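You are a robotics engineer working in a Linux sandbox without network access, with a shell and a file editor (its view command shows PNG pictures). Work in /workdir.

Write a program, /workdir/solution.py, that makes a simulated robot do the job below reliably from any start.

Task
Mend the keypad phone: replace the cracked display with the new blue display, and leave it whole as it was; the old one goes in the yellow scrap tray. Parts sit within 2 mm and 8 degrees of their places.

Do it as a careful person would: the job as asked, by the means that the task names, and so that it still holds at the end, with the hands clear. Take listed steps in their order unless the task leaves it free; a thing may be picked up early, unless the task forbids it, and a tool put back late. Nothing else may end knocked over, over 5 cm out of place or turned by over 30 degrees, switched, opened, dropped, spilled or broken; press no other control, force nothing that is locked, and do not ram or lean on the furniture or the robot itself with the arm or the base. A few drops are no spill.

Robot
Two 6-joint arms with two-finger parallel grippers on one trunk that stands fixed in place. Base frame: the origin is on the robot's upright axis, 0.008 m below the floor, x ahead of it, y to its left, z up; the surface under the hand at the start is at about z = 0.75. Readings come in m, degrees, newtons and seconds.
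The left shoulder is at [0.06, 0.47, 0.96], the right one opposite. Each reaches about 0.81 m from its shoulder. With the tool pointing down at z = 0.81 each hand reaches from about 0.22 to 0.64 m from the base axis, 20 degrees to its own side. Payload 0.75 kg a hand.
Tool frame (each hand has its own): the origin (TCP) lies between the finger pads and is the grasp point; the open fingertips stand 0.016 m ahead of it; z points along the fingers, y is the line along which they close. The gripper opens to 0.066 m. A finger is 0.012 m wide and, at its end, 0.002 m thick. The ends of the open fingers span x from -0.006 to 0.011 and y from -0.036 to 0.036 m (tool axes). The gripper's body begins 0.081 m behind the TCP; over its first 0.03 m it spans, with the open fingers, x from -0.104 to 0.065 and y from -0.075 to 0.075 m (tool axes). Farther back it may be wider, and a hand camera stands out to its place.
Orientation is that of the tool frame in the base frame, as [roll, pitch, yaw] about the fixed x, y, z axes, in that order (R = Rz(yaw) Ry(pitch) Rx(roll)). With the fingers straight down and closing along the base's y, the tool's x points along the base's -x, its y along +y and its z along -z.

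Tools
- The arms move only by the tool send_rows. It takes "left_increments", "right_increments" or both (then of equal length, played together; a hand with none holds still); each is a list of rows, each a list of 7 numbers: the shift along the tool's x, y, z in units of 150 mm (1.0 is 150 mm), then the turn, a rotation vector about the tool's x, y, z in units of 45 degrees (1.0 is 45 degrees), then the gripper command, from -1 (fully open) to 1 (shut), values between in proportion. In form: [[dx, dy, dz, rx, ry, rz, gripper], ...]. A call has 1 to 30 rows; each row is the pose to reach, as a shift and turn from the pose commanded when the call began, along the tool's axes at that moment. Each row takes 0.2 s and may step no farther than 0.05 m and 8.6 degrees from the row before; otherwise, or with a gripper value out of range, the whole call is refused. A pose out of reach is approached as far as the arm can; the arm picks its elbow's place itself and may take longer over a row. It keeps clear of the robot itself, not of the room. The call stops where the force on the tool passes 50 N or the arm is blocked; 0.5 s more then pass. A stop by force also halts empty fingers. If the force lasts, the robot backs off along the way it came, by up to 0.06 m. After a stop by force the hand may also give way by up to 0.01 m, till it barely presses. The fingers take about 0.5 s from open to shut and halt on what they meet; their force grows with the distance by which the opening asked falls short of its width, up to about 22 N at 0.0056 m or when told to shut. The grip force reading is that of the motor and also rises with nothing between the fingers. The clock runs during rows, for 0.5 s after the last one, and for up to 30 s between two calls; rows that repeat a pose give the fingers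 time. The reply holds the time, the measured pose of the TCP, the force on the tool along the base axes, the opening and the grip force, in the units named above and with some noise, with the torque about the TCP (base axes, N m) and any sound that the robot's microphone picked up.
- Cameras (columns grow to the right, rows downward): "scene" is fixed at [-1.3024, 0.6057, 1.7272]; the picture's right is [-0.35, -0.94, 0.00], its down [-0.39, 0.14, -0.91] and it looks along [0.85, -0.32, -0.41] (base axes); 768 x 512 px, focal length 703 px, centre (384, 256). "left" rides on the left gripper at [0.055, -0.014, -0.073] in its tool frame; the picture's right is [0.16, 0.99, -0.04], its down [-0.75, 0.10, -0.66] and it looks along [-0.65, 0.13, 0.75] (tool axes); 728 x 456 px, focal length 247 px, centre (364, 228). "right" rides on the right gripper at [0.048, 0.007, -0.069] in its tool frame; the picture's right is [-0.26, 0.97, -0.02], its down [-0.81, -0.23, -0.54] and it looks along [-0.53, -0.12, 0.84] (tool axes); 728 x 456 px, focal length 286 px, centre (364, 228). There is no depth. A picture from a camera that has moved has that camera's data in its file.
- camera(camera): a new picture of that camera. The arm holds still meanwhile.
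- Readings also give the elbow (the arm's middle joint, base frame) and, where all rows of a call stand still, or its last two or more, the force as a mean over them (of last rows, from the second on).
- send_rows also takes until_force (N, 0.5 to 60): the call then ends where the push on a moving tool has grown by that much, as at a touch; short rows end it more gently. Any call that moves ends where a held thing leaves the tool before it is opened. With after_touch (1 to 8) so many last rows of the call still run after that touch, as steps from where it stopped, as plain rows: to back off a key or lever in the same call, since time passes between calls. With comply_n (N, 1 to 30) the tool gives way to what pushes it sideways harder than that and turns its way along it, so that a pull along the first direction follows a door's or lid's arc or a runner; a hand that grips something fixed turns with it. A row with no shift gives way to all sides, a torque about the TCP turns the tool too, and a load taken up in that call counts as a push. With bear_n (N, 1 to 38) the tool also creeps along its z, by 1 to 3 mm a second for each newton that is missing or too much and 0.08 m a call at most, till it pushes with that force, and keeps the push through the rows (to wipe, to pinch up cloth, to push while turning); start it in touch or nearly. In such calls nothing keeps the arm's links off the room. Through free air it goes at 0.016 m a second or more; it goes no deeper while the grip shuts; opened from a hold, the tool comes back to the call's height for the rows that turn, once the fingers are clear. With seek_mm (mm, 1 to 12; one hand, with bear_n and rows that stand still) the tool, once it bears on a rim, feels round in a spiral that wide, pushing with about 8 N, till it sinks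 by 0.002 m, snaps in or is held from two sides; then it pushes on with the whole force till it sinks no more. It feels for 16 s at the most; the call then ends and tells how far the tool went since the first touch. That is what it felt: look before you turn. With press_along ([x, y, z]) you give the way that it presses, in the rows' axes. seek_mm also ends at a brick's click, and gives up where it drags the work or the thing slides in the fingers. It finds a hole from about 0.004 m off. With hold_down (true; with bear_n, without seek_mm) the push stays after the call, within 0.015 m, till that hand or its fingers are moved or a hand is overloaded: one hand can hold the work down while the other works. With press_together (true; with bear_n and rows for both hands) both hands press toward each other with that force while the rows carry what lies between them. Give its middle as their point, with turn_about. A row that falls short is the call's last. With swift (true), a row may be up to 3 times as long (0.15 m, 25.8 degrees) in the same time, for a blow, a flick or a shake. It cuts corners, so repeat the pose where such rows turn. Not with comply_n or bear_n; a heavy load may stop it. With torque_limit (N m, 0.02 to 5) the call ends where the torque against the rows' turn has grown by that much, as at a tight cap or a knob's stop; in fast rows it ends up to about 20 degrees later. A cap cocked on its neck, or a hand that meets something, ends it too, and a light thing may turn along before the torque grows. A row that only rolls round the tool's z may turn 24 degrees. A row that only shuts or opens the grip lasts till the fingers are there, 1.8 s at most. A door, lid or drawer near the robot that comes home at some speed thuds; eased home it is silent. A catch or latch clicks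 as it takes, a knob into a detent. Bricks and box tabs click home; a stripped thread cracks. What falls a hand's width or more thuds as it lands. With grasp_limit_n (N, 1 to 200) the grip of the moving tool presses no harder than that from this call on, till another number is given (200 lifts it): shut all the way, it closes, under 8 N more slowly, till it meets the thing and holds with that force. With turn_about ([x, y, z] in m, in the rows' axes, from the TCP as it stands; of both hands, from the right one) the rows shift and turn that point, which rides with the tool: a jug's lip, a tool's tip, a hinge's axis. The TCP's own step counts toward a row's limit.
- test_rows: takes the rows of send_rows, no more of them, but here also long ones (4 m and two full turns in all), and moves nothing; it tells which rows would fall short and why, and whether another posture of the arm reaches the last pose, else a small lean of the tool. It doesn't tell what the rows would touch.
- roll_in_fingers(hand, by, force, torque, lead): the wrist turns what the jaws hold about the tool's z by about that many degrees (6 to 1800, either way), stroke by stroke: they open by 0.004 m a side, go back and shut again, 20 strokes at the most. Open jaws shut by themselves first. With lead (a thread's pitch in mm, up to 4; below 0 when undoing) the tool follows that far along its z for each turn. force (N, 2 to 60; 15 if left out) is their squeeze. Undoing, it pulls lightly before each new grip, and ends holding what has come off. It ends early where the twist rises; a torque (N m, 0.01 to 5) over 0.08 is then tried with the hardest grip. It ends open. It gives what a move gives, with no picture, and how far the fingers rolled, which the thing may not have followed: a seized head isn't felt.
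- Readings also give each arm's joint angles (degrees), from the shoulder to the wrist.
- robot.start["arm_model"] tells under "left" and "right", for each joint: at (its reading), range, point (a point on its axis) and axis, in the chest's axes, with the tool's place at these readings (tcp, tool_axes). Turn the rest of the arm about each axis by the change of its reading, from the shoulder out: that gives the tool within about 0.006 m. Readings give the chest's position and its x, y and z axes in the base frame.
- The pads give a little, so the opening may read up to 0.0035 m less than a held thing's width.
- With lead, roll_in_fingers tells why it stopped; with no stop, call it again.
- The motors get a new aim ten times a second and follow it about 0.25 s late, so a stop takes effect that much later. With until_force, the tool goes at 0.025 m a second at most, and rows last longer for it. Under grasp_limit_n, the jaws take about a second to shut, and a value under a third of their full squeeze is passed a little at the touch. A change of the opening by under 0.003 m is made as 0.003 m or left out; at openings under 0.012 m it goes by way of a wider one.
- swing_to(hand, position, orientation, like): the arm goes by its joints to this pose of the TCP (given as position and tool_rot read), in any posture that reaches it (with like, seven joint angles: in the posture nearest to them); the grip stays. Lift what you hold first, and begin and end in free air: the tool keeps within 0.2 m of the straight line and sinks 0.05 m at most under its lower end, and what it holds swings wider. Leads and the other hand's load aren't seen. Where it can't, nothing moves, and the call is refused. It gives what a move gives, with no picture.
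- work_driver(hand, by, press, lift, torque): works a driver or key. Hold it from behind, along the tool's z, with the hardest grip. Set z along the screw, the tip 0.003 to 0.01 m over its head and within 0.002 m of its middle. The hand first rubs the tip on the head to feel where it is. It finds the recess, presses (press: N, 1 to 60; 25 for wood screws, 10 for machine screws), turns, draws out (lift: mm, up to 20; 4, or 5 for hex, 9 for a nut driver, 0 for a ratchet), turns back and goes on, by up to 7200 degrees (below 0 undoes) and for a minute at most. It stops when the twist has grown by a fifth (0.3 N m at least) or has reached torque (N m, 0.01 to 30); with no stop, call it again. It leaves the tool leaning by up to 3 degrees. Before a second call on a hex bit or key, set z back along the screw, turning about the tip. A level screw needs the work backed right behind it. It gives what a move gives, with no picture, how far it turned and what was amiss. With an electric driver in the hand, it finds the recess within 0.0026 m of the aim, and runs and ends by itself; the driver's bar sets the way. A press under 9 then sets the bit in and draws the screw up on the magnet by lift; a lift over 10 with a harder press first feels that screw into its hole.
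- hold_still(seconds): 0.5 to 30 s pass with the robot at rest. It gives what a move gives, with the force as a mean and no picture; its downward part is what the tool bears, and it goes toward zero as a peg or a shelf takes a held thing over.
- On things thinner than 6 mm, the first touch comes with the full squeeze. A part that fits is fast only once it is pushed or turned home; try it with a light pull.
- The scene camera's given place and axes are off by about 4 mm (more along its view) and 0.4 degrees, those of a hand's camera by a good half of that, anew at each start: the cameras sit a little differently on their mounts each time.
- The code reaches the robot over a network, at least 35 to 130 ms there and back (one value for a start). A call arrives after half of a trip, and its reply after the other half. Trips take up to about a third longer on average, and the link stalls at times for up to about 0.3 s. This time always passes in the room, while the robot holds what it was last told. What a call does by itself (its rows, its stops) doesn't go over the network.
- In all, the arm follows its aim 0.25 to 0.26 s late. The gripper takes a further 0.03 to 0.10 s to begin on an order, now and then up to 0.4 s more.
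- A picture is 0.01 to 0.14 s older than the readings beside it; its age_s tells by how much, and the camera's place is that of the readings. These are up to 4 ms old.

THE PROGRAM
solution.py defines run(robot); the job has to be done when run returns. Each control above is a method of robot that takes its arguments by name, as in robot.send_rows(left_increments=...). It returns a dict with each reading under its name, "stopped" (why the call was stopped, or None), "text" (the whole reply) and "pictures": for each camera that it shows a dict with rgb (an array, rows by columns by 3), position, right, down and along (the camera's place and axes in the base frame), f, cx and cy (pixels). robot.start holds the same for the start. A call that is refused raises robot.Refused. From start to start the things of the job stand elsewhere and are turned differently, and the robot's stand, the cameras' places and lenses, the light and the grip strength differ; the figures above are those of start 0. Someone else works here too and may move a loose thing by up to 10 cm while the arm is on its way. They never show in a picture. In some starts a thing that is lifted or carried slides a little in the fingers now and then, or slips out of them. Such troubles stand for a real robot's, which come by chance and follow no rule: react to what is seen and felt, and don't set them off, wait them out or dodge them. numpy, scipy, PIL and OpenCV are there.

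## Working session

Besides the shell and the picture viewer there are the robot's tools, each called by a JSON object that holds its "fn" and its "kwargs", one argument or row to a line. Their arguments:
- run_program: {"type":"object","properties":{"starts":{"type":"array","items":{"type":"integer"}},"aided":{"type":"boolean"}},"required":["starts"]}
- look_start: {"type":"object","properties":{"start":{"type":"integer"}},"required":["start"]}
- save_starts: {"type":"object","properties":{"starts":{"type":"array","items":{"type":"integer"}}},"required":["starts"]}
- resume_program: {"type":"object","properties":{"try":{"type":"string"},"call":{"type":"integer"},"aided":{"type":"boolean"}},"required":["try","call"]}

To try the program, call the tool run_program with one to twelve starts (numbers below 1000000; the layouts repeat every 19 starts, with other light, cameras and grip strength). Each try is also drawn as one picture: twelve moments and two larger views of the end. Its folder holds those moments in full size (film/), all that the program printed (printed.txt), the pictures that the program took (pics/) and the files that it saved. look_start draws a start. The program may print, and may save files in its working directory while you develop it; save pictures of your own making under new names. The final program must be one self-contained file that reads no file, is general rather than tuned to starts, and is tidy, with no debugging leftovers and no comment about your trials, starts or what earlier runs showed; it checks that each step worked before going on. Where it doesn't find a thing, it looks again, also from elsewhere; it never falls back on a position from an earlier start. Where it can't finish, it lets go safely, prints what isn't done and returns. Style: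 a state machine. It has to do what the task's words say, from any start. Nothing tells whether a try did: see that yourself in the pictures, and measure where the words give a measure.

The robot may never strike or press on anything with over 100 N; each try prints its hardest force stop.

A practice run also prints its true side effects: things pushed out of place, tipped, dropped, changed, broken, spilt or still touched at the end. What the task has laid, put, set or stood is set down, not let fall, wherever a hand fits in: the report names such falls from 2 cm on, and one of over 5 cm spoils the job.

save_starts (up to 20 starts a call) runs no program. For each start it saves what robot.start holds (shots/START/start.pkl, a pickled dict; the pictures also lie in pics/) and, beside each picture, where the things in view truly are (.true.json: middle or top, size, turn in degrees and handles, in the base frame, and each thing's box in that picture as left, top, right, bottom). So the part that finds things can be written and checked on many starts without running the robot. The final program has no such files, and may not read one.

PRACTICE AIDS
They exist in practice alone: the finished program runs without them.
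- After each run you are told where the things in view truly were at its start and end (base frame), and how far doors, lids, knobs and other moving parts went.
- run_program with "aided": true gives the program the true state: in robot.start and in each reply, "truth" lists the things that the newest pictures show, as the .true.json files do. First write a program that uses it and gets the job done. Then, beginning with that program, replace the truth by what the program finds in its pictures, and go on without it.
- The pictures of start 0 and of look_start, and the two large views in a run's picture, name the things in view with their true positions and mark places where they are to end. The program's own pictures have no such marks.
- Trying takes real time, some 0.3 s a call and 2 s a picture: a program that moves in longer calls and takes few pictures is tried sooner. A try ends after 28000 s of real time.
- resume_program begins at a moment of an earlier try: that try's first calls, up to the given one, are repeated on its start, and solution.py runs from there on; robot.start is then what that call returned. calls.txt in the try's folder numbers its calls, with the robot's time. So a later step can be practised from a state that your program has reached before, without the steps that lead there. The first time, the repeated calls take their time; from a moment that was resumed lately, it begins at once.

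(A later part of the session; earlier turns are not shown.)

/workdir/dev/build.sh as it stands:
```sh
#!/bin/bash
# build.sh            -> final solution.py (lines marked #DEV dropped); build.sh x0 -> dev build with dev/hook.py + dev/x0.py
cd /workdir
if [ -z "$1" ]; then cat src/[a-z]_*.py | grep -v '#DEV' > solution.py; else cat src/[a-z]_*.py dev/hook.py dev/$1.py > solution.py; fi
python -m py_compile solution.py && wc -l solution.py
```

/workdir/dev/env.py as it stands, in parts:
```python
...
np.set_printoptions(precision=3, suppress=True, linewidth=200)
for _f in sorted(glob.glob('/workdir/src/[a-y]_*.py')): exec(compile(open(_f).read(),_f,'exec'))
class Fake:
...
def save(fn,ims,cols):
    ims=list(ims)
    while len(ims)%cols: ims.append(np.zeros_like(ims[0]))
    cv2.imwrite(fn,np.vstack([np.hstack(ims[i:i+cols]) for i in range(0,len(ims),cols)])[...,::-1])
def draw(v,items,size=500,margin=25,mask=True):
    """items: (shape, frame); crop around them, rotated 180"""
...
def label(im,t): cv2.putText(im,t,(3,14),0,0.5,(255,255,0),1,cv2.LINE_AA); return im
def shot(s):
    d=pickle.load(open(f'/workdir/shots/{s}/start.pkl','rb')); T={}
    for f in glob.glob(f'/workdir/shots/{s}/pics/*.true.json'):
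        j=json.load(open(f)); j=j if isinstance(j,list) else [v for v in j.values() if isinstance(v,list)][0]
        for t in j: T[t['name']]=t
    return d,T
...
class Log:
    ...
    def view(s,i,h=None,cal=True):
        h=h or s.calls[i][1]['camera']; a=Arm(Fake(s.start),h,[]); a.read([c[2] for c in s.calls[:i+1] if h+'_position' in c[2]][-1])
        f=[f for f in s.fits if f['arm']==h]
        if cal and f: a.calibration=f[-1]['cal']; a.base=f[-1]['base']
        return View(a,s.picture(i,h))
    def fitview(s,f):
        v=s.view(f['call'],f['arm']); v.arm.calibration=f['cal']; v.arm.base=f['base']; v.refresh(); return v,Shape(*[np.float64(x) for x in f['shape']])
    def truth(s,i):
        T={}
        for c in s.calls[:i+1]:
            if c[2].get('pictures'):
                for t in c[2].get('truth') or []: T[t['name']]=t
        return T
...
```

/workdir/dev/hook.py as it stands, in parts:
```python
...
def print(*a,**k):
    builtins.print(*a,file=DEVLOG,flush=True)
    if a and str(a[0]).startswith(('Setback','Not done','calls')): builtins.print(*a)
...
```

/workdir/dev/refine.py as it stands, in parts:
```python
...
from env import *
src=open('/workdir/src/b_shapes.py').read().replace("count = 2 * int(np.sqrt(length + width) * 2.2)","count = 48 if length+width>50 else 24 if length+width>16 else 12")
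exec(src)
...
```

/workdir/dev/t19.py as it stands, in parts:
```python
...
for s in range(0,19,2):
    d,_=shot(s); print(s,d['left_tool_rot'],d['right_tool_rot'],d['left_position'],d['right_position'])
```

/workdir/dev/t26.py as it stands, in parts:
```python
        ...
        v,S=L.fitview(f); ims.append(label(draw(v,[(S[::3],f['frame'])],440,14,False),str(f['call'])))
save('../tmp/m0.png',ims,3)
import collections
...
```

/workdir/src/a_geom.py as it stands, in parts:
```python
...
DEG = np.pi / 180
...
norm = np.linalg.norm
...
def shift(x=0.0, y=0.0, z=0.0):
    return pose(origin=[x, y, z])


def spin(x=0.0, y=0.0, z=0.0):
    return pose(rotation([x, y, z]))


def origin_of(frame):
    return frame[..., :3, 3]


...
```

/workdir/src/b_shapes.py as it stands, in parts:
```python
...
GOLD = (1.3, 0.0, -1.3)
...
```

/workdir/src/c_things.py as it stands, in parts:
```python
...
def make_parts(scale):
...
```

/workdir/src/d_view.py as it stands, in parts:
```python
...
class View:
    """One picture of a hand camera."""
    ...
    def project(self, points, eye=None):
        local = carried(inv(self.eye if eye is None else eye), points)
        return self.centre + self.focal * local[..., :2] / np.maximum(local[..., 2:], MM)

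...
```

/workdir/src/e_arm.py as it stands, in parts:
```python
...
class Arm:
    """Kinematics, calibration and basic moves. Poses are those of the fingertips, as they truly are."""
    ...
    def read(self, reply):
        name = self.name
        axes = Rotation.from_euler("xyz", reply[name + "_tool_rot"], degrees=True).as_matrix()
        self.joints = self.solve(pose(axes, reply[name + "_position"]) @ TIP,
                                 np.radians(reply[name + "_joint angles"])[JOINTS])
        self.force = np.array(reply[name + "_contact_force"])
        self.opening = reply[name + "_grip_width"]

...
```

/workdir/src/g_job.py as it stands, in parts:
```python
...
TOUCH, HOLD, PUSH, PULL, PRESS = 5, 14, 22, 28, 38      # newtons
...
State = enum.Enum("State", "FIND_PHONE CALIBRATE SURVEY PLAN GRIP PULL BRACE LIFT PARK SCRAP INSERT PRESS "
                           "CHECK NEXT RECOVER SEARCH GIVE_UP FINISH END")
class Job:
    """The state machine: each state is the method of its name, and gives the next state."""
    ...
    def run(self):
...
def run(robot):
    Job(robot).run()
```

```bash
cd /workdir && cat > dev/ed.py <<'EOF'
def sub(p,a,b,n=1):
    p='/workdir/'+{'job':'src/g_job.py','arm':'src/e_arm.py','view':'src/d_view.py','things':'src/c_things.py','table':'src/f_table.py','geom':'src/a_geom.py','shapes':'src/b_shapes.py','hook':'dev/hook.py'}.get(p,p)
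    s=open(p).read(); assert a in s,(p,a); open(p,'w').write(s.replace(a,b) if n==0 else s.replace(a,b,n))
EOF
cd dev && python - <<'EOF'
from ed import sub
sub('arm',"if joints[4] > 25 * DEG and np.abs(joints[[3, 5]]).max() < 150 * DEG:","if abs(joints[3]) < 115 * DEG and joints[4] > 25 * DEG and abs(joints[5]) < 150 * DEG:")
EOF
python t25.py | cut -c1-100; cat > x6.py <<'EOF'
_g=Job.grip
def g(J):
    s=_g(J); return State.BRACE if s is State.PULL else s
Job.grip=g
def main(robot): Job(robot).run()
EOF
./build.sh x6
```

```text
0     brace (-10, -50, 30) 11.734889454233462 [ 76.888  52.     74.072 -64.051  51.52  138.316]
1     brace (80, -60, -90) 5.310726236021024 [ 46.382  54.469  79.301 105.951  29.99  -36.72 ]
2     brace (-30, -50, -20) 4.091956774051837 [  70.799   52.629   94.617 -105.55    31.291  117.034
3     brace (-30, -55, -50) 10.597485151078459 [ 68.437  62.007  73.649 -96.4    30.845  71.904]
4     brace (30, -60, 60) 8.995831732043637 [ 66.312  56.229  72.977 -95.9    31.069  57.034]
5     brace (-30, -55, -90) 12.619419192907218 [ 71.918  54.143  72.56  -80.068  33.795  15.322]
6 there is no room for the right hand beside the other
7     brace (-30, -60, 90) 7.8712496179650575 [  64.971   62.643   72.756 -107.298   31.294 -140.745
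8     brace (-30, -55, -50) 12.441992918378123 [ 71.207  53.122  84.516 -97.187  32.969  75.205]
9     brace (20, -60, -90) 7.781537753835978 [  70.509   55.817   87.931 -102.577   43.179 -131.796]
10     brace (30, -60, 60) 10.349364905388972 [  71.322   51.391   89.595 -108.344   37.081   76.282
11     brace (-80, -60, 80) 3.7689203345804 [ 46.197  72.141  55.334  94.831  28.94  -34.067]
12     brace (40, -50, 30) 9.460772071533695 [  70.291   55.684   89.684 -114.743   25.185  107.552]
13     brace (-30, -60, -60) 9.133607727049526 [ 64.509  62.45   62.847 -90.426  29.414  49.426]
14     brace (-40, -45, -20) 6.901263890600452 [ 73.068  54.348  74.333 -64.681  25.257  67.078]
15     brace (-20, -55, -60) 14.36408902767628 [ 70.666  65.566  48.944 -64.152  44.778  30.677]
16     brace (30, -60, -90) 8.83974596215565 [  69.028   66.254   75.182 -111.532   35.836 -132.055]
17     brace (0, -55, 60) 13.852256751641304 [ 76.933  64.009  51.322 -61.146  65.636  44.78 ]
18     brace (-40, -55, -90) 12.550978783248109 [  71.615   49.959   85.854 -103.108   26.208   33.9
0.034150123596191406
1401 solution.py
```

```bash
cd /workdir/dev && python - <<'EOF'
from ed import sub
sub('arm',"for index in np.argsort(-room)[:np.sum(room > 0)]:","for most_roll, index in itertools.product((115, 150), np.argsort(-room)[:np.sum(room > 0)]):")
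sub('arm',"abs(joints[3]) < 115 * DEG","abs(joints[3]) < most_roll * DEG")
EOF
./build.sh x6
```

```text
1401 solution.py
```

{"fn": "run_program", "kwargs": {
  "starts": [3,6,1,11],
  "aided": true
}}

```text
start 3: the program ran to its end; ended at 847 s after 662 calls; force stops 0; side effects: none; picture: runs/026_start3/film.png
truly, at the start (base frame, m): new blue display middle [0.397, -0.268, 0.699], turned -62.0 degrees; white keypad middle [0.409, -0.084, 0.705], turned -96.0 degrees; keypad phone body middle [0.437, -0.087, 0.698], turned -96.0 degrees; red front cover middle [0.437, -0.087, 0.705], turned -96.0 degrees; cracked display middle [0.457, -0.09, 0.703], turned -96.0 degrees; scrap top [0.494, 0.075, 0.689], turned -98.0 degrees; spare part board middle [0.397, -0.265, 0.691], turned -85.0 degrees; yellow scrap tray middle [0.494, 0.075, 0.695], turned -98.0 degrees; brass thumb nut middle [0.379, 0.289, 0.698], turned -103.0 degrees; yellow screen adapter middle [0.446, 0.274, 0.7], turned -103.0 degrees; leaflet middle [0.687, -0.082, 0.802], turned -99.0 degrees; blue processor board middle [0.518, 0.258, 0.698], turned -103.0 degrees; fixture parts board middle [0.454, 0.308, 0.691], turned -103.0 degrees; brass thumb nut middle [0.393, 0.355, 0.698], turned -103.0 degrees; red power adapter middle [0.461, 0.34, 0.7], turned -103.0 degrees; green radio board middle [0.532, 0.324, 0.698], turned -103.0 degrees
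truly, at the end (base frame, m): new blue display middle [0.458, -0.089, 0.703], turned -96.0 degrees; white keypad middle [0.409, -0.084, 0.705], turned -96.0 degrees; keypad phone body middle [0.437, -0.087, 0.698], turned -96.0 degrees; steel display clamp middle [0.46, -0.09, 0.704], turned -97.0 degrees; red front cover middle [0.437, -0.087, 0.705], turned -96.0 degrees; cracked display middle [0.495, 0.073, 0.691], turned -115.0 degrees; scrap top [0.494, 0.075, 0.689], turned -98.0 degrees; brass thumb nut middle [0.393, 0.355, 0.698], turned -103.0 degrees; brass thumb nut middle [0.379, 0.289, 0.698], turned -103.0 degrees; spare part board middle [0.397, -0.265, 0.691], turned -85.0 degrees; red power adapter middle [0.461, 0.34, 0.7], turned -103.0 degrees; yellow screen adapter middle [0.446, 0.274, 0.7], turned -103.0 degrees; fixture parts board middle [0.454, 0.308, 0.691], turned -103.0 degrees; green radio board middle [0.532, 0.324, 0.698], turned -103.0 degrees; blue processor board middle [0.518, 0.258, 0.698], turned -103.0 degrees; board test fixture middle [0.522, 0.456, 0.708], turned -96.0 degrees
Setback: the left arm was stopped: out of reach
Setback: the left arm was stopped: out of reach
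Setback: the left arm was stopped: out of reach
calls 663 pictures 73 real s 607

start 6: the program ran to its end; ended at 688 s after 538 calls; force stops 0; side effects: none; picture: runs/026_start6/film.png
truly, at the start (base frame, m): new blue display middle [0.333, -0.042, 0.676], turned -117.0 degrees; white keypad middle [0.334, 0.093, 0.682], turned -88.0 degrees; keypad phone body middle [0.362, 0.094, 0.674], turned -88.0 degrees; steel display clamp middle [0.385, 0.095, 0.681], turned -88.0 degrees; red front cover middle [0.362, 0.094, 0.683], turned -88.0 degrees; cracked display middle [0.383, 0.095, 0.68], turned -88.0 degrees; scrap top [0.366, 0.276, 0.665], turned -85.0 degrees; leaflet middle [0.544, -0.025, 0.786], turned -88.0 degrees; spare part board middle [0.339, -0.043, 0.667], turned -102.0 degrees; yellow scrap tray middle [0.366, 0.276, 0.672], turned -85.0 degrees; blue processor board middle [0.385, 0.481, 0.675], turned -88.0 degrees; yellow screen adapter middle [0.314, 0.479, 0.676], turned -88.0 degrees; fixture parts board middle [0.312, 0.515, 0.667], turned -88.0 degrees; green radio board middle [0.383, 0.553, 0.675], turned -88.0 degrees; red power adapter middle [0.311, 0.55, 0.676], turned -88.0 degrees
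truly, at the end (base frame, m): new blue display middle [0.383, 0.095, 0.68], turned -88.0 degrees; white keypad middle [0.334, 0.093, 0.682], turned -87.0 degrees; keypad phone body middle [0.362, 0.094, 0.674], turned -88.0 degrees; steel display clamp middle [0.385, 0.095, 0.681], turned -88.0 degrees; red front cover middle [0.362, 0.094, 0.682], turned -88.0 degrees; cracked display middle [0.369, 0.274, 0.667], turned -80.0 degrees; scrap top [0.366, 0.276, 0.665], turned -85.0 degrees; yellow scrap tray middle [0.366, 0.276, 0.672], turned -85.0 degrees; blue processor board middle [0.385, 0.481, 0.675], turned -88.0 degrees; fixture parts board middle [0.312, 0.515, 0.667], turned -88.0 degrees; green radio board middle [0.383, 0.553, 0.675], turned -88.0 degrees; spare part board middle [0.339, -0.043, 0.667], turned -102.0 degrees; board test fixture middle [0.334, 0.686, 0.685], turned -68.0 degrees; leaflet middle [0.557, -0.018, 0.786], turned -92.0 degrees
calls 539 pictures 60 real s 496

start 1: the program ran to its end; ended at 230 s after 129 calls; force stops 0; side effects: none; picture: runs/026_start1/film.png
truly, at the start (base frame, m): new blue display middle [0.503, -0.13, 0.761], turned -80.0 degrees; white keypad middle [0.444, 0.073, 0.766], turned -89.0 degrees; keypad phone body middle [0.475, 0.073, 0.758], turned -89.0 degrees; steel display clamp middle [0.5, 0.074, 0.766], turned -89.0 degrees; red front cover middle [0.475, 0.073, 0.767], turned -89.0 degrees; cracked display middle [0.498, 0.074, 0.764], turned -89.0 degrees; scrap top [0.494, 0.24, 0.748], turned -91.0 degrees; yellow scrap tray middle [0.494, 0.24, 0.756], turned -91.0 degrees; blue processor board middle [0.486, 0.413, 0.76], turned -148.0 degrees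; spare part board middle [0.504, -0.132, 0.751], turned -88.0 degrees; yellow screen adapter middle [0.442, 0.483, 0.762], turned -148.0 degrees; green radio board middle [0.551, 0.454, 0.76], turned -148.0 degrees; fixture parts board middle [0.475, 0.504, 0.751], turned -148.0 degrees; red power adapter middle [0.507, 0.524, 0.762], turned -148.0 degrees; brass thumb nut middle [0.4, 0.55, 0.759], turned -148.0 degrees; brass thumb nut middle [0.465, 0.59, 0.759], turned -148.0 degrees
truly, at the end (base frame, m): new blue display middle [0.503, -0.13, 0.761], turned -80.0 degrees; white keypad middle [0.444, 0.073, 0.766], turned -89.0 degrees; keypad phone body middle [0.475, 0.073, 0.758], turned -89.0 degrees; red front cover middle [0.475, 0.073, 0.767], turned -89.0 degrees; cracked display middle [0.498, 0.074, 0.764], turned -89.0 degrees; scrap top [0.494, 0.24, 0.748], turned -91.0 degrees; yellow screen adapter middle [0.442, 0.483, 0.762], turned -148.0 degrees; blue processor board middle [0.486, 0.413, 0.76], turned -148.0 degrees; brass thumb nut middle [0.4, 0.55, 0.759], turned -148.0 degrees; fixture parts board middle [0.475, 0.504, 0.751], turned -148.0 degrees; yellow scrap tray middle [0.494, 0.24, 0.756], turned -91.0 degrees; red power adapter middle [0.507, 0.524, 0.762], turned -148.0 degrees; green radio board middle [0.551, 0.454, 0.76], turned -148.0 degrees; brass thumb nut middle [0.465, 0.59, 0.759], turned -148.0 degrees; spare part board middle [0.504, -0.132, 0.751], turned -88.0 degrees
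Setback: the new display is not to be seen
Setback: the new display is not to be seen
Setback: the new display is not to be seen
Setback: the new display is not to be seen
Setback: the left arm can't reach there
Setback: the left arm can't reach there
Setback: the new display is not to be seen
Setback: the new display is not to be seen
Setback: the new display is not to be seen
Not done: front cover on the table; keypad on the table; display clamp on the table; cracked display in the scrap tray; new display in the phone; display clamp in the phone; keypad in the phone; front cover in the phone
calls 130 pictures 59 real s 218

start 11: the program ran to its end; ended at 240 s after 157 calls; force stops 0; side effects: none; picture: runs/026_start11/film.png
truly, at the start (base frame, m): new blue display middle [0.435, -0.274, 0.695], turned -69.0 degrees; white keypad middle [0.477, -0.105, 0.701], turned -89.0 degrees; keypad phone body middle [0.506, -0.104, 0.694], turned -89.0 degrees; steel display clamp middle [0.53, -0.104, 0.7], turned -89.0 degrees; red front cover middle [0.506, -0.104, 0.702], turned -89.0 degrees; cracked display middle [0.528, -0.104, 0.699], turned -89.0 degrees; scrap top [0.523, 0.074, 0.684], turned -92.0 degrees; spare part board middle [0.44, -0.274, 0.687], turned -58.0 degrees; yellow screen adapter middle [0.446, 0.26, 0.697], turned -104.0 degrees; brass thumb nut middle [0.378, 0.277, 0.695], turned -104.0 degrees; yellow scrap tray middle [0.523, 0.074, 0.691], turned -92.0 degrees; blue processor board middle [0.518, 0.242, 0.696], turned -104.0 degrees; fixture parts board middle [0.455, 0.296, 0.687], turned -104.0 degrees; red power adapter middle [0.464, 0.33, 0.697], turned -104.0 degrees; brass thumb nut middle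 [0.396, 0.347, 0.695], turned -104.0 degrees; green radio board middle [0.536, 0.312, 0.696], turned -104.0 degrees
truly, at the end (base frame, m): new blue display middle [0.435, -0.274, 0.695], turned -69.0 degrees; white keypad middle [0.477, -0.105, 0.701], turned -89.0 degrees; keypad phone body middle [0.506, -0.104, 0.694], turned -89.0 degrees; red front cover middle [0.506, -0.104, 0.702], turned -89.0 degrees; cracked display middle [0.528, -0.104, 0.699], turned -89.0 degrees; scrap top [0.523, 0.074, 0.684], turned -92.0 degrees; brass thumb nut middle [0.396, 0.347, 0.695], turned -104.0 degrees; brass thumb nut middle [0.378, 0.277, 0.695], turned -104.0 degrees; spare part board middle [0.44, -0.274, 0.687], turned -58.0 degrees; red power adapter middle [0.464, 0.33, 0.697], turned -104.0 degrees; yellow screen adapter middle [0.446, 0.26, 0.697], turned -104.0 degrees; fixture parts board middle [0.455, 0.296, 0.687], turned -104.0 degrees; green radio board middle [0.536, 0.312, 0.696], turned -104.0 degrees; blue processor board middle [0.518, 0.242, 0.696], turned -104.0 degrees; board test fixture middle [0.526, 0.489, 0.706], turned -89.0 degrees; black nest plate middle [0.385, 0.634, 0.695], turned -77.0 degrees
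Setback: the new display is not to be seen
Setback: the new display is not to be seen
Setback: the new display is not to be seen
Setback: the new display is not to be seen
Setback: the new display is not to be seen
Setback: the new display is not to be seen
Setback: the new display is not to be seen
Setback: the new display is not to be seen
Setback: the new display is not to be seen
Not done: front cover on the table; keypad on the table; display clamp on the table; cracked display in the scrap tray; new display in the phone; display clamp in the phone; keypad in the phone; front cover in the phone
calls 158 pictures 71 real s 206
```

```bash
cd /workdir && cat > dev/show.sh <<'EOF'
#!/bin/bash
grep -v '^        \.\|NEXT\|PLAN\| take \|cost\|LIFT\| body \[.*view' /workdir/runs/$1/dev.txt | cut -c1-${2:-130}
EOF
chmod +x dev/show.sh; dev/show.sh 026_start3; grep blue runs/026_start{1,11,6}/dev.txt | head -20
```

```text
#0 FIND_PHONE front cover
#1 CALIBRATE front cover
    left res 0.18 8 scale [89.68 89.68 78.88] phone [429.44 -96.38 703.39]
    right res 0.19 8 scale [89.68 89.68 79.92] phone [433.63 -84.21 700.99]
#37 SURVEY front cover
    tray [491.56  79.56 687.81] 83
      blue 0.80 new display
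      blue 0.65 new display
#53 GRIP front cover
    was [-0.2 -0.1 -0.9 | -0.0 0.1 -0.0]
    width 46.6 for 46.6 [-0.7 0.1 -1.4 | -0.1 0.0 0.1]
#68 BRACE front cover
    brace (-80, -55, 90) 10.372201559821999 [ 51.61  60.67  76.77 106.21  25.76 -37.88]
    helper [-0.6 -1.7 0.3 | -0.3 0.2 -0.1] [-1.   1.6 17.4]
      #103 heard pop stopped None [[2.9, 1.5, -10.5]]
#112 PULL front cover
    #119 held [0.9 -0.1 -0.2 | 0.7 0.6 0.2] view 0.69 match 0.78
    apart [2.7 1.0 5.7 | 0.5 0.2 0.2] height 7.0
      truth keypad phone body [0.437, -0.087, 0.698] -96.0 0 [0.694, 0.702]
#120 PARK front cover
    #123 held [0.0 0.1 -0.6 | -0.7 -0.3 0.1] view 0.69 match 0.84
    touch [0.5 -0.5 -0.3 | 0.1 -0.0 -0.1] [-0.8 -1.6  8.4]
#136 GRIP keypad
    was [-0.3 0.3 -0.1 | -0.1 0.2 0.1]
    width 37.0 for 37.7 [0.5 -0.8 -0.1 | 0.0 0.1 0.1]
#164 PARK keypad
    #167 held [0.3 -0.7 0.8 | -0.2 0.2 -0.4] view 1.00 match 0.82
    touch [1.3 -0.3 0.6 | 0.0 -0.3 0.2] [-2.  -1.9 15.1]
#177 GRIP display clamp
    was [-0.1 0.1 -0.1 | -0.2 0.2 0.1]
    width 38.9 for 39.5 [0.8 -0.1 -0.1 | 0.2 -0.1 -0.0]
#195 BRACE display clamp
    brace (-10, -55, -60) 14.945602903068352 [ 73.39  72.26  51.49 -72.57  50.95  48.45]
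Setback: the left arm was stopped: out of reach
#226 RECOVER display clamp
#231 GRIP display clamp
    was [-0.1 0.1 -0.3 | -0.1 0.2 0.1]
    width 38.9 for 39.5 [-0.1 -0.2 -1.1 | 0.1 -0.0 -0.0]
#243 BRACE display clamp
    brace (-10, -55, -60) 14.530157830348305 [ 73.39  72.26  51.49 -72.57  50.95  48.45]
Setback: the left arm was stopped: out of reach
#261 RECOVER display clamp
#266 SEARCH display clamp
    tray [491.5   79.   687.81] 82
#284 GRIP display clamp
    was [-0.1 0.0 -0.2 | -0.0 0.1 0.1]
    width 38.9 for 39.5 [-0.1 -0.2 -0.2 | -0.0 0.0 0.1]
#297 BRACE display clamp
    brace (-10, -50, -50) 16.610086599130533 [ 72.31  71.17  50.44 -64.87  49.78  51.33]
Setback: the left arm was stopped: out of reach
#318 RECOVER display clamp
#323 GRIP display clamp
    was [-0.1 0.1 -0.3 | -0.1 0.2 0.1]
    width 38.9 for 39.5 [0.7 -0.3 0.1 | 0.1 -0.0 0.1]
#337 BRACE display clamp
    brace (-30, -55, -60) 14.945602903068352 [ 69.26  63.41  71.87 -98.8   31.08  62.22]
    helper [-0.3 2.1 2.2 | 0.2 -0.1 -0.1] [-1.4  3.7 14.7]
      #353 heard pop stopped None [[2.0, 1.7, -8.6]]
#372 PULL display clamp
    #376 held [0.2 -0.2 0.2 | 0.1 -0.1 0.1] view 0.90 match 0.90
    apart [0.8 1.0 4.4 | -0.4 -0.2 0.0] height 4.6
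      truth keypad phone body [0.437, -0.087, 0.698] -96.0 0 [0.694, 0.702]
#376 PARK display clamp
    #379 held [-0.0 -0.0 -0.1 | 0.1 -0.2 -0.1] view 0.90 match 0.98
    touch [1.0 1.5 0.6 | 0.4 -0.2 -0.2] [ 2.4  1.  10.2]
#393 GRIP cracked display
    was [0.2 0.1 -0.3 | -0.2 0.2 0.1]
    width 33.3 for 34.1 [-0.2 -0.4 -0.1 | -0.2 0.0 -0.0]
#417 PARK cracked display
    #420 held [0.4 -0.5 -0.3 | 0.2 -0.5 0.1] view 0.79 match 0.99
    touch [0.9 0.7 0.1 | 0.2 -0.2 0.1] [ 0.7  1.  10.6]
#433 GRIP cracked display
    width 33.3 for 34.1 [-0.3 1.2 -0.4 | 0.1 0.2 0.0]
#454 SCRAP cracked display
    #457 held [-0.1 1.3 -0.3 | 0.0 -0.0 0.1] view 0.77 match 0.83
    tray [490.    78.   687.81] 80
    touch [0.3 -0.4 -0.9 | -0.3 -0.1 0.0] [-1.1  1.2  5. ]
    yellow 1.00
      truth cracked display [0.495, 0.073, 0.691] -115.0 0 [0.689, 0.693]
      truth yellow scrap tray [0.494, 0.075, 0.695] -98.0 0 [0.685, 0.706]
#469 GRIP new display
    width 33.3 for 34.1 [-0.1 0.6 -0.1 | 0.2 0.2 -0.1]
#488 INSERT new display
    #493 held [0.5 0.5 0.2 | 0.3 -0.1 0.1] view 0.77 match 1.00
    peck [-0.3 0.2 -0.2 | 0.1 0.1 0.2] [ 0.  -0.1  6.1] []
#501 CHECK new display
    #503 check [-0.3 0.4 -0.3 | 0.1 0.4 0.2] view 1.00 match 1.00
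      truth new blue display [0.457, -0.089, 0.703] -96.0 0 [0.7, 0.705]
      truth keypad phone body [0.437, -0.087, 0.698] -96.0 0 [0.694, 0.702]
    off 0.5019159020292902 -0.09970410172623588
#503 GRIP display clamp
    width 38.9 for 39.5 [0.1 0.1 -0.3 | 0.3 -0.1 0.1]
#531 INSERT display clamp
    #536 held [0.2 0.0 -0.0 | 0.2 -0.3 0.1] view 0.90 match 0.90
    peck [0.4 0.5 0.8 | 0.1 0.1 -0.1] [-2.2 -0.9  5.1] []
      #549 heard snap stopped None [[-0.3, 0.1, 8.6]]
    push [0.2 -0.2 -1.2 | 0.3 -0.1 -0.0] [-0.2  0.2 23.4] ['snap']
#561 CHECK display clamp
    #563 check [-0.1 0.2 -0.4 | 0.2 0.2 -0.0] view 1.00 match 0.93
      truth keypad phone body [0.437, -0.087, 0.698] -96.0 0 [0.694, 0.702]
      truth steel display clamp [0.46, -0.09, 0.704] -97.0 0 [0.702, 0.706]
    off 0.17121574423053024 -0.25643194221405646
#563 GRIP keypad
    width 37.0 for 37.7 [0.4 0.5 0.5 | 0.2 0.0 -0.1]
#590 INSERT keypad
    #595 held [0.2 0.5 0.0 | -0.1 -0.4 0.0] view 1.00 match 0.92
    peck [0.4 0.4 0.6 | 0.1 -0.1 0.1] [-0.5 -0.1 12.1] []
#606 CHECK keypad
    #608 check [0.3 -0.3 0.0 | -0.2 -0.2 0.3] view 1.00 match 0.92
      truth white keypad [0.409, -0.084, 0.705] -96.0 0 [0.7, 0.709]
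      truth keypad phone body [0.437, -0.087, 0.698] -96.0 0 [0.694, 0.702]
    off 0.4544581814672037 0.18148169454121515
#608 GRIP front cover
    width 46.6 for 46.6 [-0.3 -0.5 -0.2 | 0.2 0.0 -0.0]
#633 INSERT front cover
    #638 held [-0.2 -0.5 0.0 | 0.1 0.6 0.1] view 0.69 match 0.84
    peck [-0.2 -0.4 1.1 | -0.2 0.0 0.1] [-2.2 -1.2  5.9] []
      #648 heard snap stopped None [[-0.2, -0.9, 7.1]]
    push [0.1 -0.2 -0.6 | 0.1 0.1 0.1] [ 0.8  0.3 22.6] ['snap']
#658 CHECK front cover
    #660 check [-0.3 -0.0 -1.0 | -0.2 0.9 -0.1] view 0.75 match 0.97
      truth keypad phone body [0.437, -0.087, 0.698] -96.0 0 [0.694, 0.702]
      truth red front cover [0.437, -0.087, 0.705] -96.0 0 [0.702, 0.709]
    off 0.4956430462067715 0.024972370842620342
#660 FINISH 
calls 663 pictures 73 real s 607
runs/026_start1/dev.txt:      blue -0.88 new display
runs/026_start1/dev.txt:      blue -1.17 new display
runs/026_start1/dev.txt:      blue 0.23 new display
runs/026_start1/dev.txt:      blue 0.34 new display
runs/026_start1/dev.txt:      blue 0.23 new display
runs/026_start1/dev.txt:      blue 0.34 new display
runs/026_start1/dev.txt:      blue -0.85 new display
runs/026_start1/dev.txt:      blue -1.16 new display
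runs/026_start1/dev.txt:      blue -0.65 new display
runs/026_start1/dev.txt:      blue -1.15 new display
runs/026_start1/dev.txt:      blue 0.24 new display
runs/026_start1/dev.txt:      blue 0.33 new display
runs/026_start1/dev.txt:      blue -0.18 new display
runs/026_start11/dev.txt:      blue -0.03 new display
runs/026_start11/dev.txt:      blue -0.01 new display
runs/026_start11/dev.txt:      blue -0.02 new display
runs/026_start11/dev.txt:      blue -0.01 new display
runs/026_start11/dev.txt:      blue -0.02 new display
runs/026_start11/dev.txt:      blue -0.95 new display
runs/026_start11/dev.txt:      blue -0.04 new display
```

```bash
cd /workdir/dev && cat > t28.py <<'EOF'
from env import *
L=Log('026_start3')
for i,c in enumerate(L.calls):
    t=c[2].get('text','')
    if 'out of reach' in t: k=t.index('out of reach'); print(i,len(list(c[1].values())[0]),t[max(0,k-80):k+120].replace('\n',' '),c[2]['left_joint angles'],c[2]['left_position'])
ims=[]
for r in('026_start1','026_start11','026_start6','026_start3'):
    L=Log(r); fs=sorted([f for f in L.fits if f['tag']=='new display' and f['call']<56],key=lambda f:-f['matched']*f['in_view']); seen=set()
    for f in fs:
        if f['call'] in seen or len(seen)>1: continue
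        seen.add(f['call']); v,S=L.fitview(f); ims.append(label(draw(v,[(S[::4],f['frame'])],280,45,False),'%s %d %.2f'%(r[9:],f['call'],f['matched'])))
save('../tmp/m0.png',ims,4)
EOF
python t28.py
```

```text
219 1 3, 0.0, 54.5, -73.3, 50.2, 49.8] left_elbow: [0.1469, 0.1802, 1.0051] left hand out of reach, approached as far as the arm can: row 1 (row 1: joint 2 at its end (1 is at the shoulder); short by 0.004  [73.4, 70.3, 0.0, 54.5, -73.3, 50.2, 49.8] [0.3807, -0.0898, 0.7242]
254 1 .1, 0.0, 53.9, -72.4, 50.3, 48.0] left_elbow: [0.1461, 0.1799, 1.006] left hand out of reach, approached as far as the arm can: row 1 (row 1: joint 2 at its end (1 is at the shoulder); short by 0.004  [73.4, 70.1, 0.0, 53.9, -72.4, 50.3, 48.0] [0.3805, -0.093, 0.7283]
311 1 70.3, 0.0, 52.1, -66.7, 48.9, 52.6] left_elbow: [0.151, 0.181, 1.005] left hand out of reach, approached as far as the arm can: row 1 (row 1: joint 2 at its end (1 is at the shoulder); short by 0.007  [72.5, 70.3, 0.0, 52.1, -66.7, 48.9, 52.6] [0.3828, -0.0942, 0.7236]
```

View /workdir/tmp/m0.png

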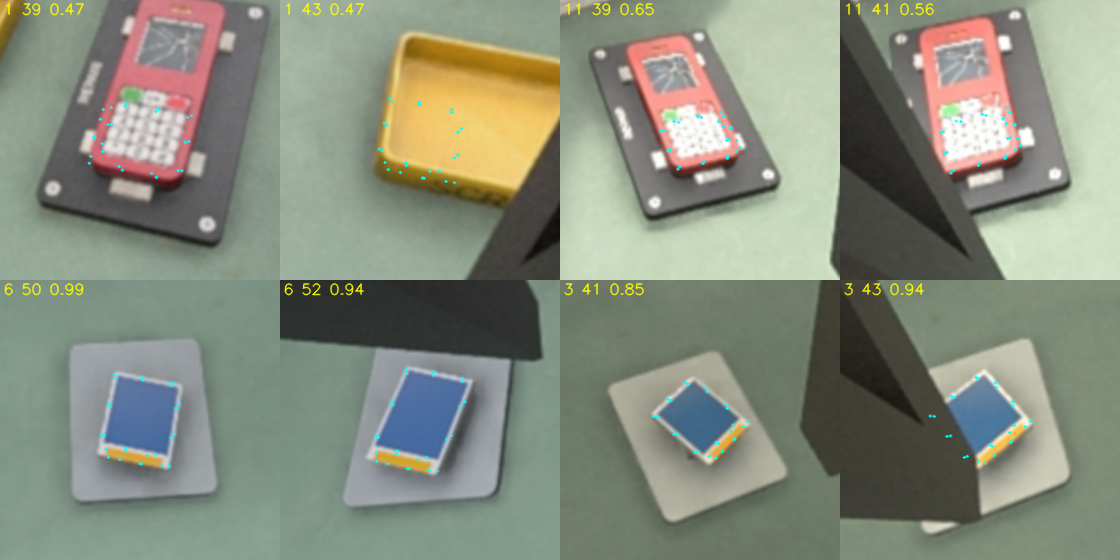

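```bash
cd /workdir/dev
python - <<'EOF'
from env import *
d,T=shot(3); a=Arm(Fake(d),'left',[]); print(a.limits/DEG, a.pivots, a.zero/DEG)
EOF
```

```text
[[-175.  175.]
 [-104.   70.]
 [   2.  178.]
 [-175.  175.]
 [-105.  126.]
 [-175.  175.]] [[0.06  0.47  0.912]
 [0.06  0.47  0.96 ]
 [0.178 0.298 1.184]
 [0.292 0.134 1.173]
 [0.349 0.052 1.168]
 [0.348 0.053 1.063]] [55.37 31.75 61.26  0.05 87.99 55.19]
```

```bash
cd /workdir/dev && cat > t28.py <<'EOF'
from env import *
ims=[]
for r in('026_start1','026_start11'):
    L=Log(r); t=L.truth(60)['new blue display']; k=L.d['snaps'][max(L.d['snaps'])]['job']['scale']; P=make_parts(k)[4]
    F=shift(*t['centre'][:2],t['foot_top_z'][1])@spin(z=(t['yaw']+90)*DEG)
    vs=[(i,L.view(i)) for i in L.cams if 38<i<56]; vs.sort(key=lambda x:norm(origin_of(x[1].eye)-origin_of(F)))
    for i,v in vs[:3]:
        ims.append(label(draw(v,[(P.shape[::30],F)],300,40,False),'%s %d'%(r[9:],i)))
        c=v.project(origin_of(F)[None])[0].astype(int); w=(v.log@np.float32(GOLD))[max(c[1]-30,0):c[1]+30,max(c[0]-30,0):c[0]+30]; print(r,i,c,w.max())
save('../tmp/m0.png',ims,3)
EOF
python t28.py
```

```text
026_start1 47 [472 288] 1.0470196
026_start1 53 [473 287] 1.0145605
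026_start1 51 [357 323] 1.1526688
026_start11 43 [451 207] 0.3625542
026_start11 41 [342 238] 0.55813146
026_start11 39 [254 267] 0.28226447
```

View /workdir/tmp/m0.png

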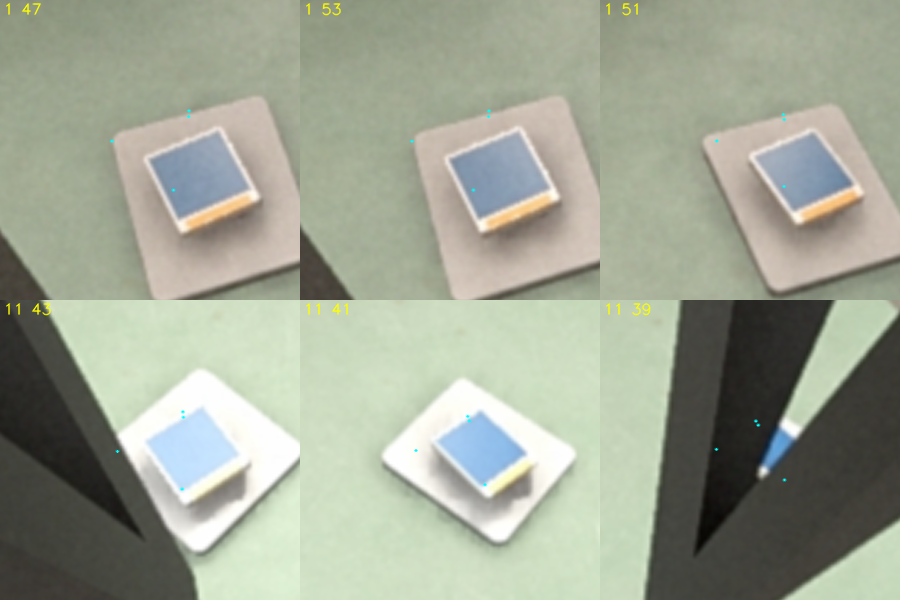

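{"fn": "save_starts", "kwargs": {
  "starts": [19,20,21,22,23,24,25,26,27,28,29,30,31,32,33,34,35,36,37,38]
}}

```text
shots/19: start.pkl, pics/000_scene.true.json, pics/000_right.true.json, pics/000_left.true.json
shots/20: start.pkl, pics/000_scene.true.json, pics/000_right.true.json, pics/000_left.true.json
shots/21: start.pkl, pics/000_scene.true.json, pics/000_right.true.json, pics/000_left.true.json
shots/22: start.pkl, pics/000_scene.true.json, pics/000_right.true.json, pics/000_left.true.json
shots/23: start.pkl, pics/000_scene.true.json, pics/000_right.true.json, pics/000_left.true.json
shots/24: start.pkl, pics/000_scene.true.json, pics/000_right.true.json, pics/000_left.true.json
shots/25: start.pkl, pics/000_scene.true.json, pics/000_right.true.json, pics/000_left.true.json
shots/26: start.pkl, pics/000_scene.true.json, pics/000_right.true.json, pics/000_left.true.json
shots/27: start.pkl, pics/000_scene.true.json, pics/000_right.true.json, pics/000_left.true.json
shots/28: start.pkl, pics/000_scene.true.json, pics/000_right.true.json, pics/000_left.true.json
shots/29: start.pkl, pics/000_scene.true.json, pics/000_right.true.json, pics/000_left.true.json
shots/30: start.pkl, pics/000_scene.true.json, pics/000_right.true.json, pics/000_left.true.json
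shots/31: start.pkl, pics/000_scene.true.json, pics/000_right.true.json, pics/000_left.true.json
shots/32: start.pkl, pics/000_scene.true.json, pics/000_right.true.json, pics/000_left.true.json
shots/33: start.pkl, pics/000_scene.true.json, pics/000_right.true.json, pics/000_left.true.json
shots/34: start.pkl, pics/000_scene.true.json, pics/000_right.true.json, pics/000_left.true.json
shots/35: start.pkl, pics/000_scene.true.json, pics/000_right.true.json, pics/000_left.true.json
shots/36: start.pkl, pics/000_scene.true.json, pics/000_right.true.json, pics/000_left.true.json
shots/37: start.pkl, pics/000_scene.true.json, pics/000_right.true.json, pics/000_left.true.json
shots/38: start.pkl, pics/000_scene.true.json, pics/000_right.true.json, pics/000_left.true.json
```

```bash
cd /workdir/dev
python - <<'EOF'
from env import *
for s in (0,19,38,1,20,3,22):
    d,T=shot(s); print(s,[(T[n]['centre'],T[n]['yaw'],T[n]['size']) for n in('red front cover','new blue display') if n in T])
EOF
```

```text
0 [([0.381, -0.06, 0.776], -88.0, [0.052, 0.126, 0.01]), ([0.4, -0.235, 0.766], 83.0, [0.038, 0.046, 0.006])]
19 [([0.381, -0.06, 0.776], -88.0, [0.052, 0.126, 0.01]), ([0.4, -0.235, 0.766], 83.0, [0.038, 0.046, 0.006])]
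38 [([0.381, -0.06, 0.776], -88.0, [0.052, 0.126, 0.01]), ([0.4, -0.235, 0.766], 83.0, [0.038, 0.046, 0.006])]
1 [([0.475, 0.073, 0.767], -89.0, [0.052, 0.126, 0.008]), ([0.503, -0.13, 0.761], -80.0, [0.038, 0.046, 0.005])]
20 [([0.475, 0.074, 0.767], -89.0, [0.052, 0.126, 0.008]), ([0.503, -0.13, 0.761], -80.0, [0.038, 0.046, 0.005])]
3 [([0.437, -0.087, 0.705], -96.0, [0.047, 0.114, 0.008]), ([0.397, -0.268, 0.699], -62.0, [0.034, 0.042, 0.005])]
22 [([0.437, -0.087, 0.705], -96.0, [0.047, 0.114, 0.008]), ([0.397, -0.268, 0.699], -62.0, [0.034, 0.042, 0.005])]
```

{"fn": "save_starts", "kwargs": {
  "starts": [39,40,41,42,43,44,45,46,47,48,49,50,51,52,53,54,55,56,57,58]
}}

```text
shots/39: start.pkl, pics/000_scene.true.json, pics/000_right.true.json, pics/000_left.true.json
shots/40: start.pkl, pics/000_scene.true.json, pics/000_right.true.json, pics/000_left.true.json
shots/41: start.pkl, pics/000_scene.true.json, pics/000_right.true.json, pics/000_left.true.json
shots/42: start.pkl, pics/000_scene.true.json, pics/000_right.true.json, pics/000_left.true.json
shots/43: start.pkl, pics/000_scene.true.json, pics/000_right.true.json, pics/000_left.true.json
shots/44: start.pkl, pics/000_scene.true.json, pics/000_right.true.json, pics/000_left.true.json
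shots/45: start.pkl, pics/000_scene.true.json, pics/000_right.true.json, pics/000_left.true.json
shots/46: start.pkl, pics/000_scene.true.json, pics/000_right.true.json, pics/000_left.true.json
shots/47: start.pkl, pics/000_scene.true.json, pics/000_right.true.json, pics/000_left.true.json
shots/48: start.pkl, pics/000_scene.true.json, pics/000_right.true.json, pics/000_left.true.json
shots/49: start.pkl, pics/000_scene.true.json, pics/000_right.true.json, pics/000_left.true.json
shots/50: start.pkl, pics/000_scene.true.json, pics/000_right.true.json, pics/000_left.true.json
shots/51: start.pkl, pics/000_scene.true.json, pics/000_right.true.json, pics/000_left.true.json
shots/52: start.pkl, pics/000_scene.true.json, pics/000_right.true.json, pics/000_left.true.json
shots/53: start.pkl, pics/000_scene.true.json, pics/000_right.true.json, pics/000_left.true.json
shots/54: start.pkl, pics/000_scene.true.json, pics/000_right.true.json, pics/000_left.true.json
shots/55: start.pkl, pics/000_scene.true.json, pics/000_right.true.json, pics/000_left.true.json
shots/56: start.pkl, pics/000_scene.true.json, pics/000_right.true.json, pics/000_left.true.json
shots/57: start.pkl, pics/000_scene.true.json, pics/000_right.true.json, pics/000_left.true.json
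shots/58: start.pkl, pics/000_scene.true.json, pics/000_right.true.json, pics/000_left.true.json
```

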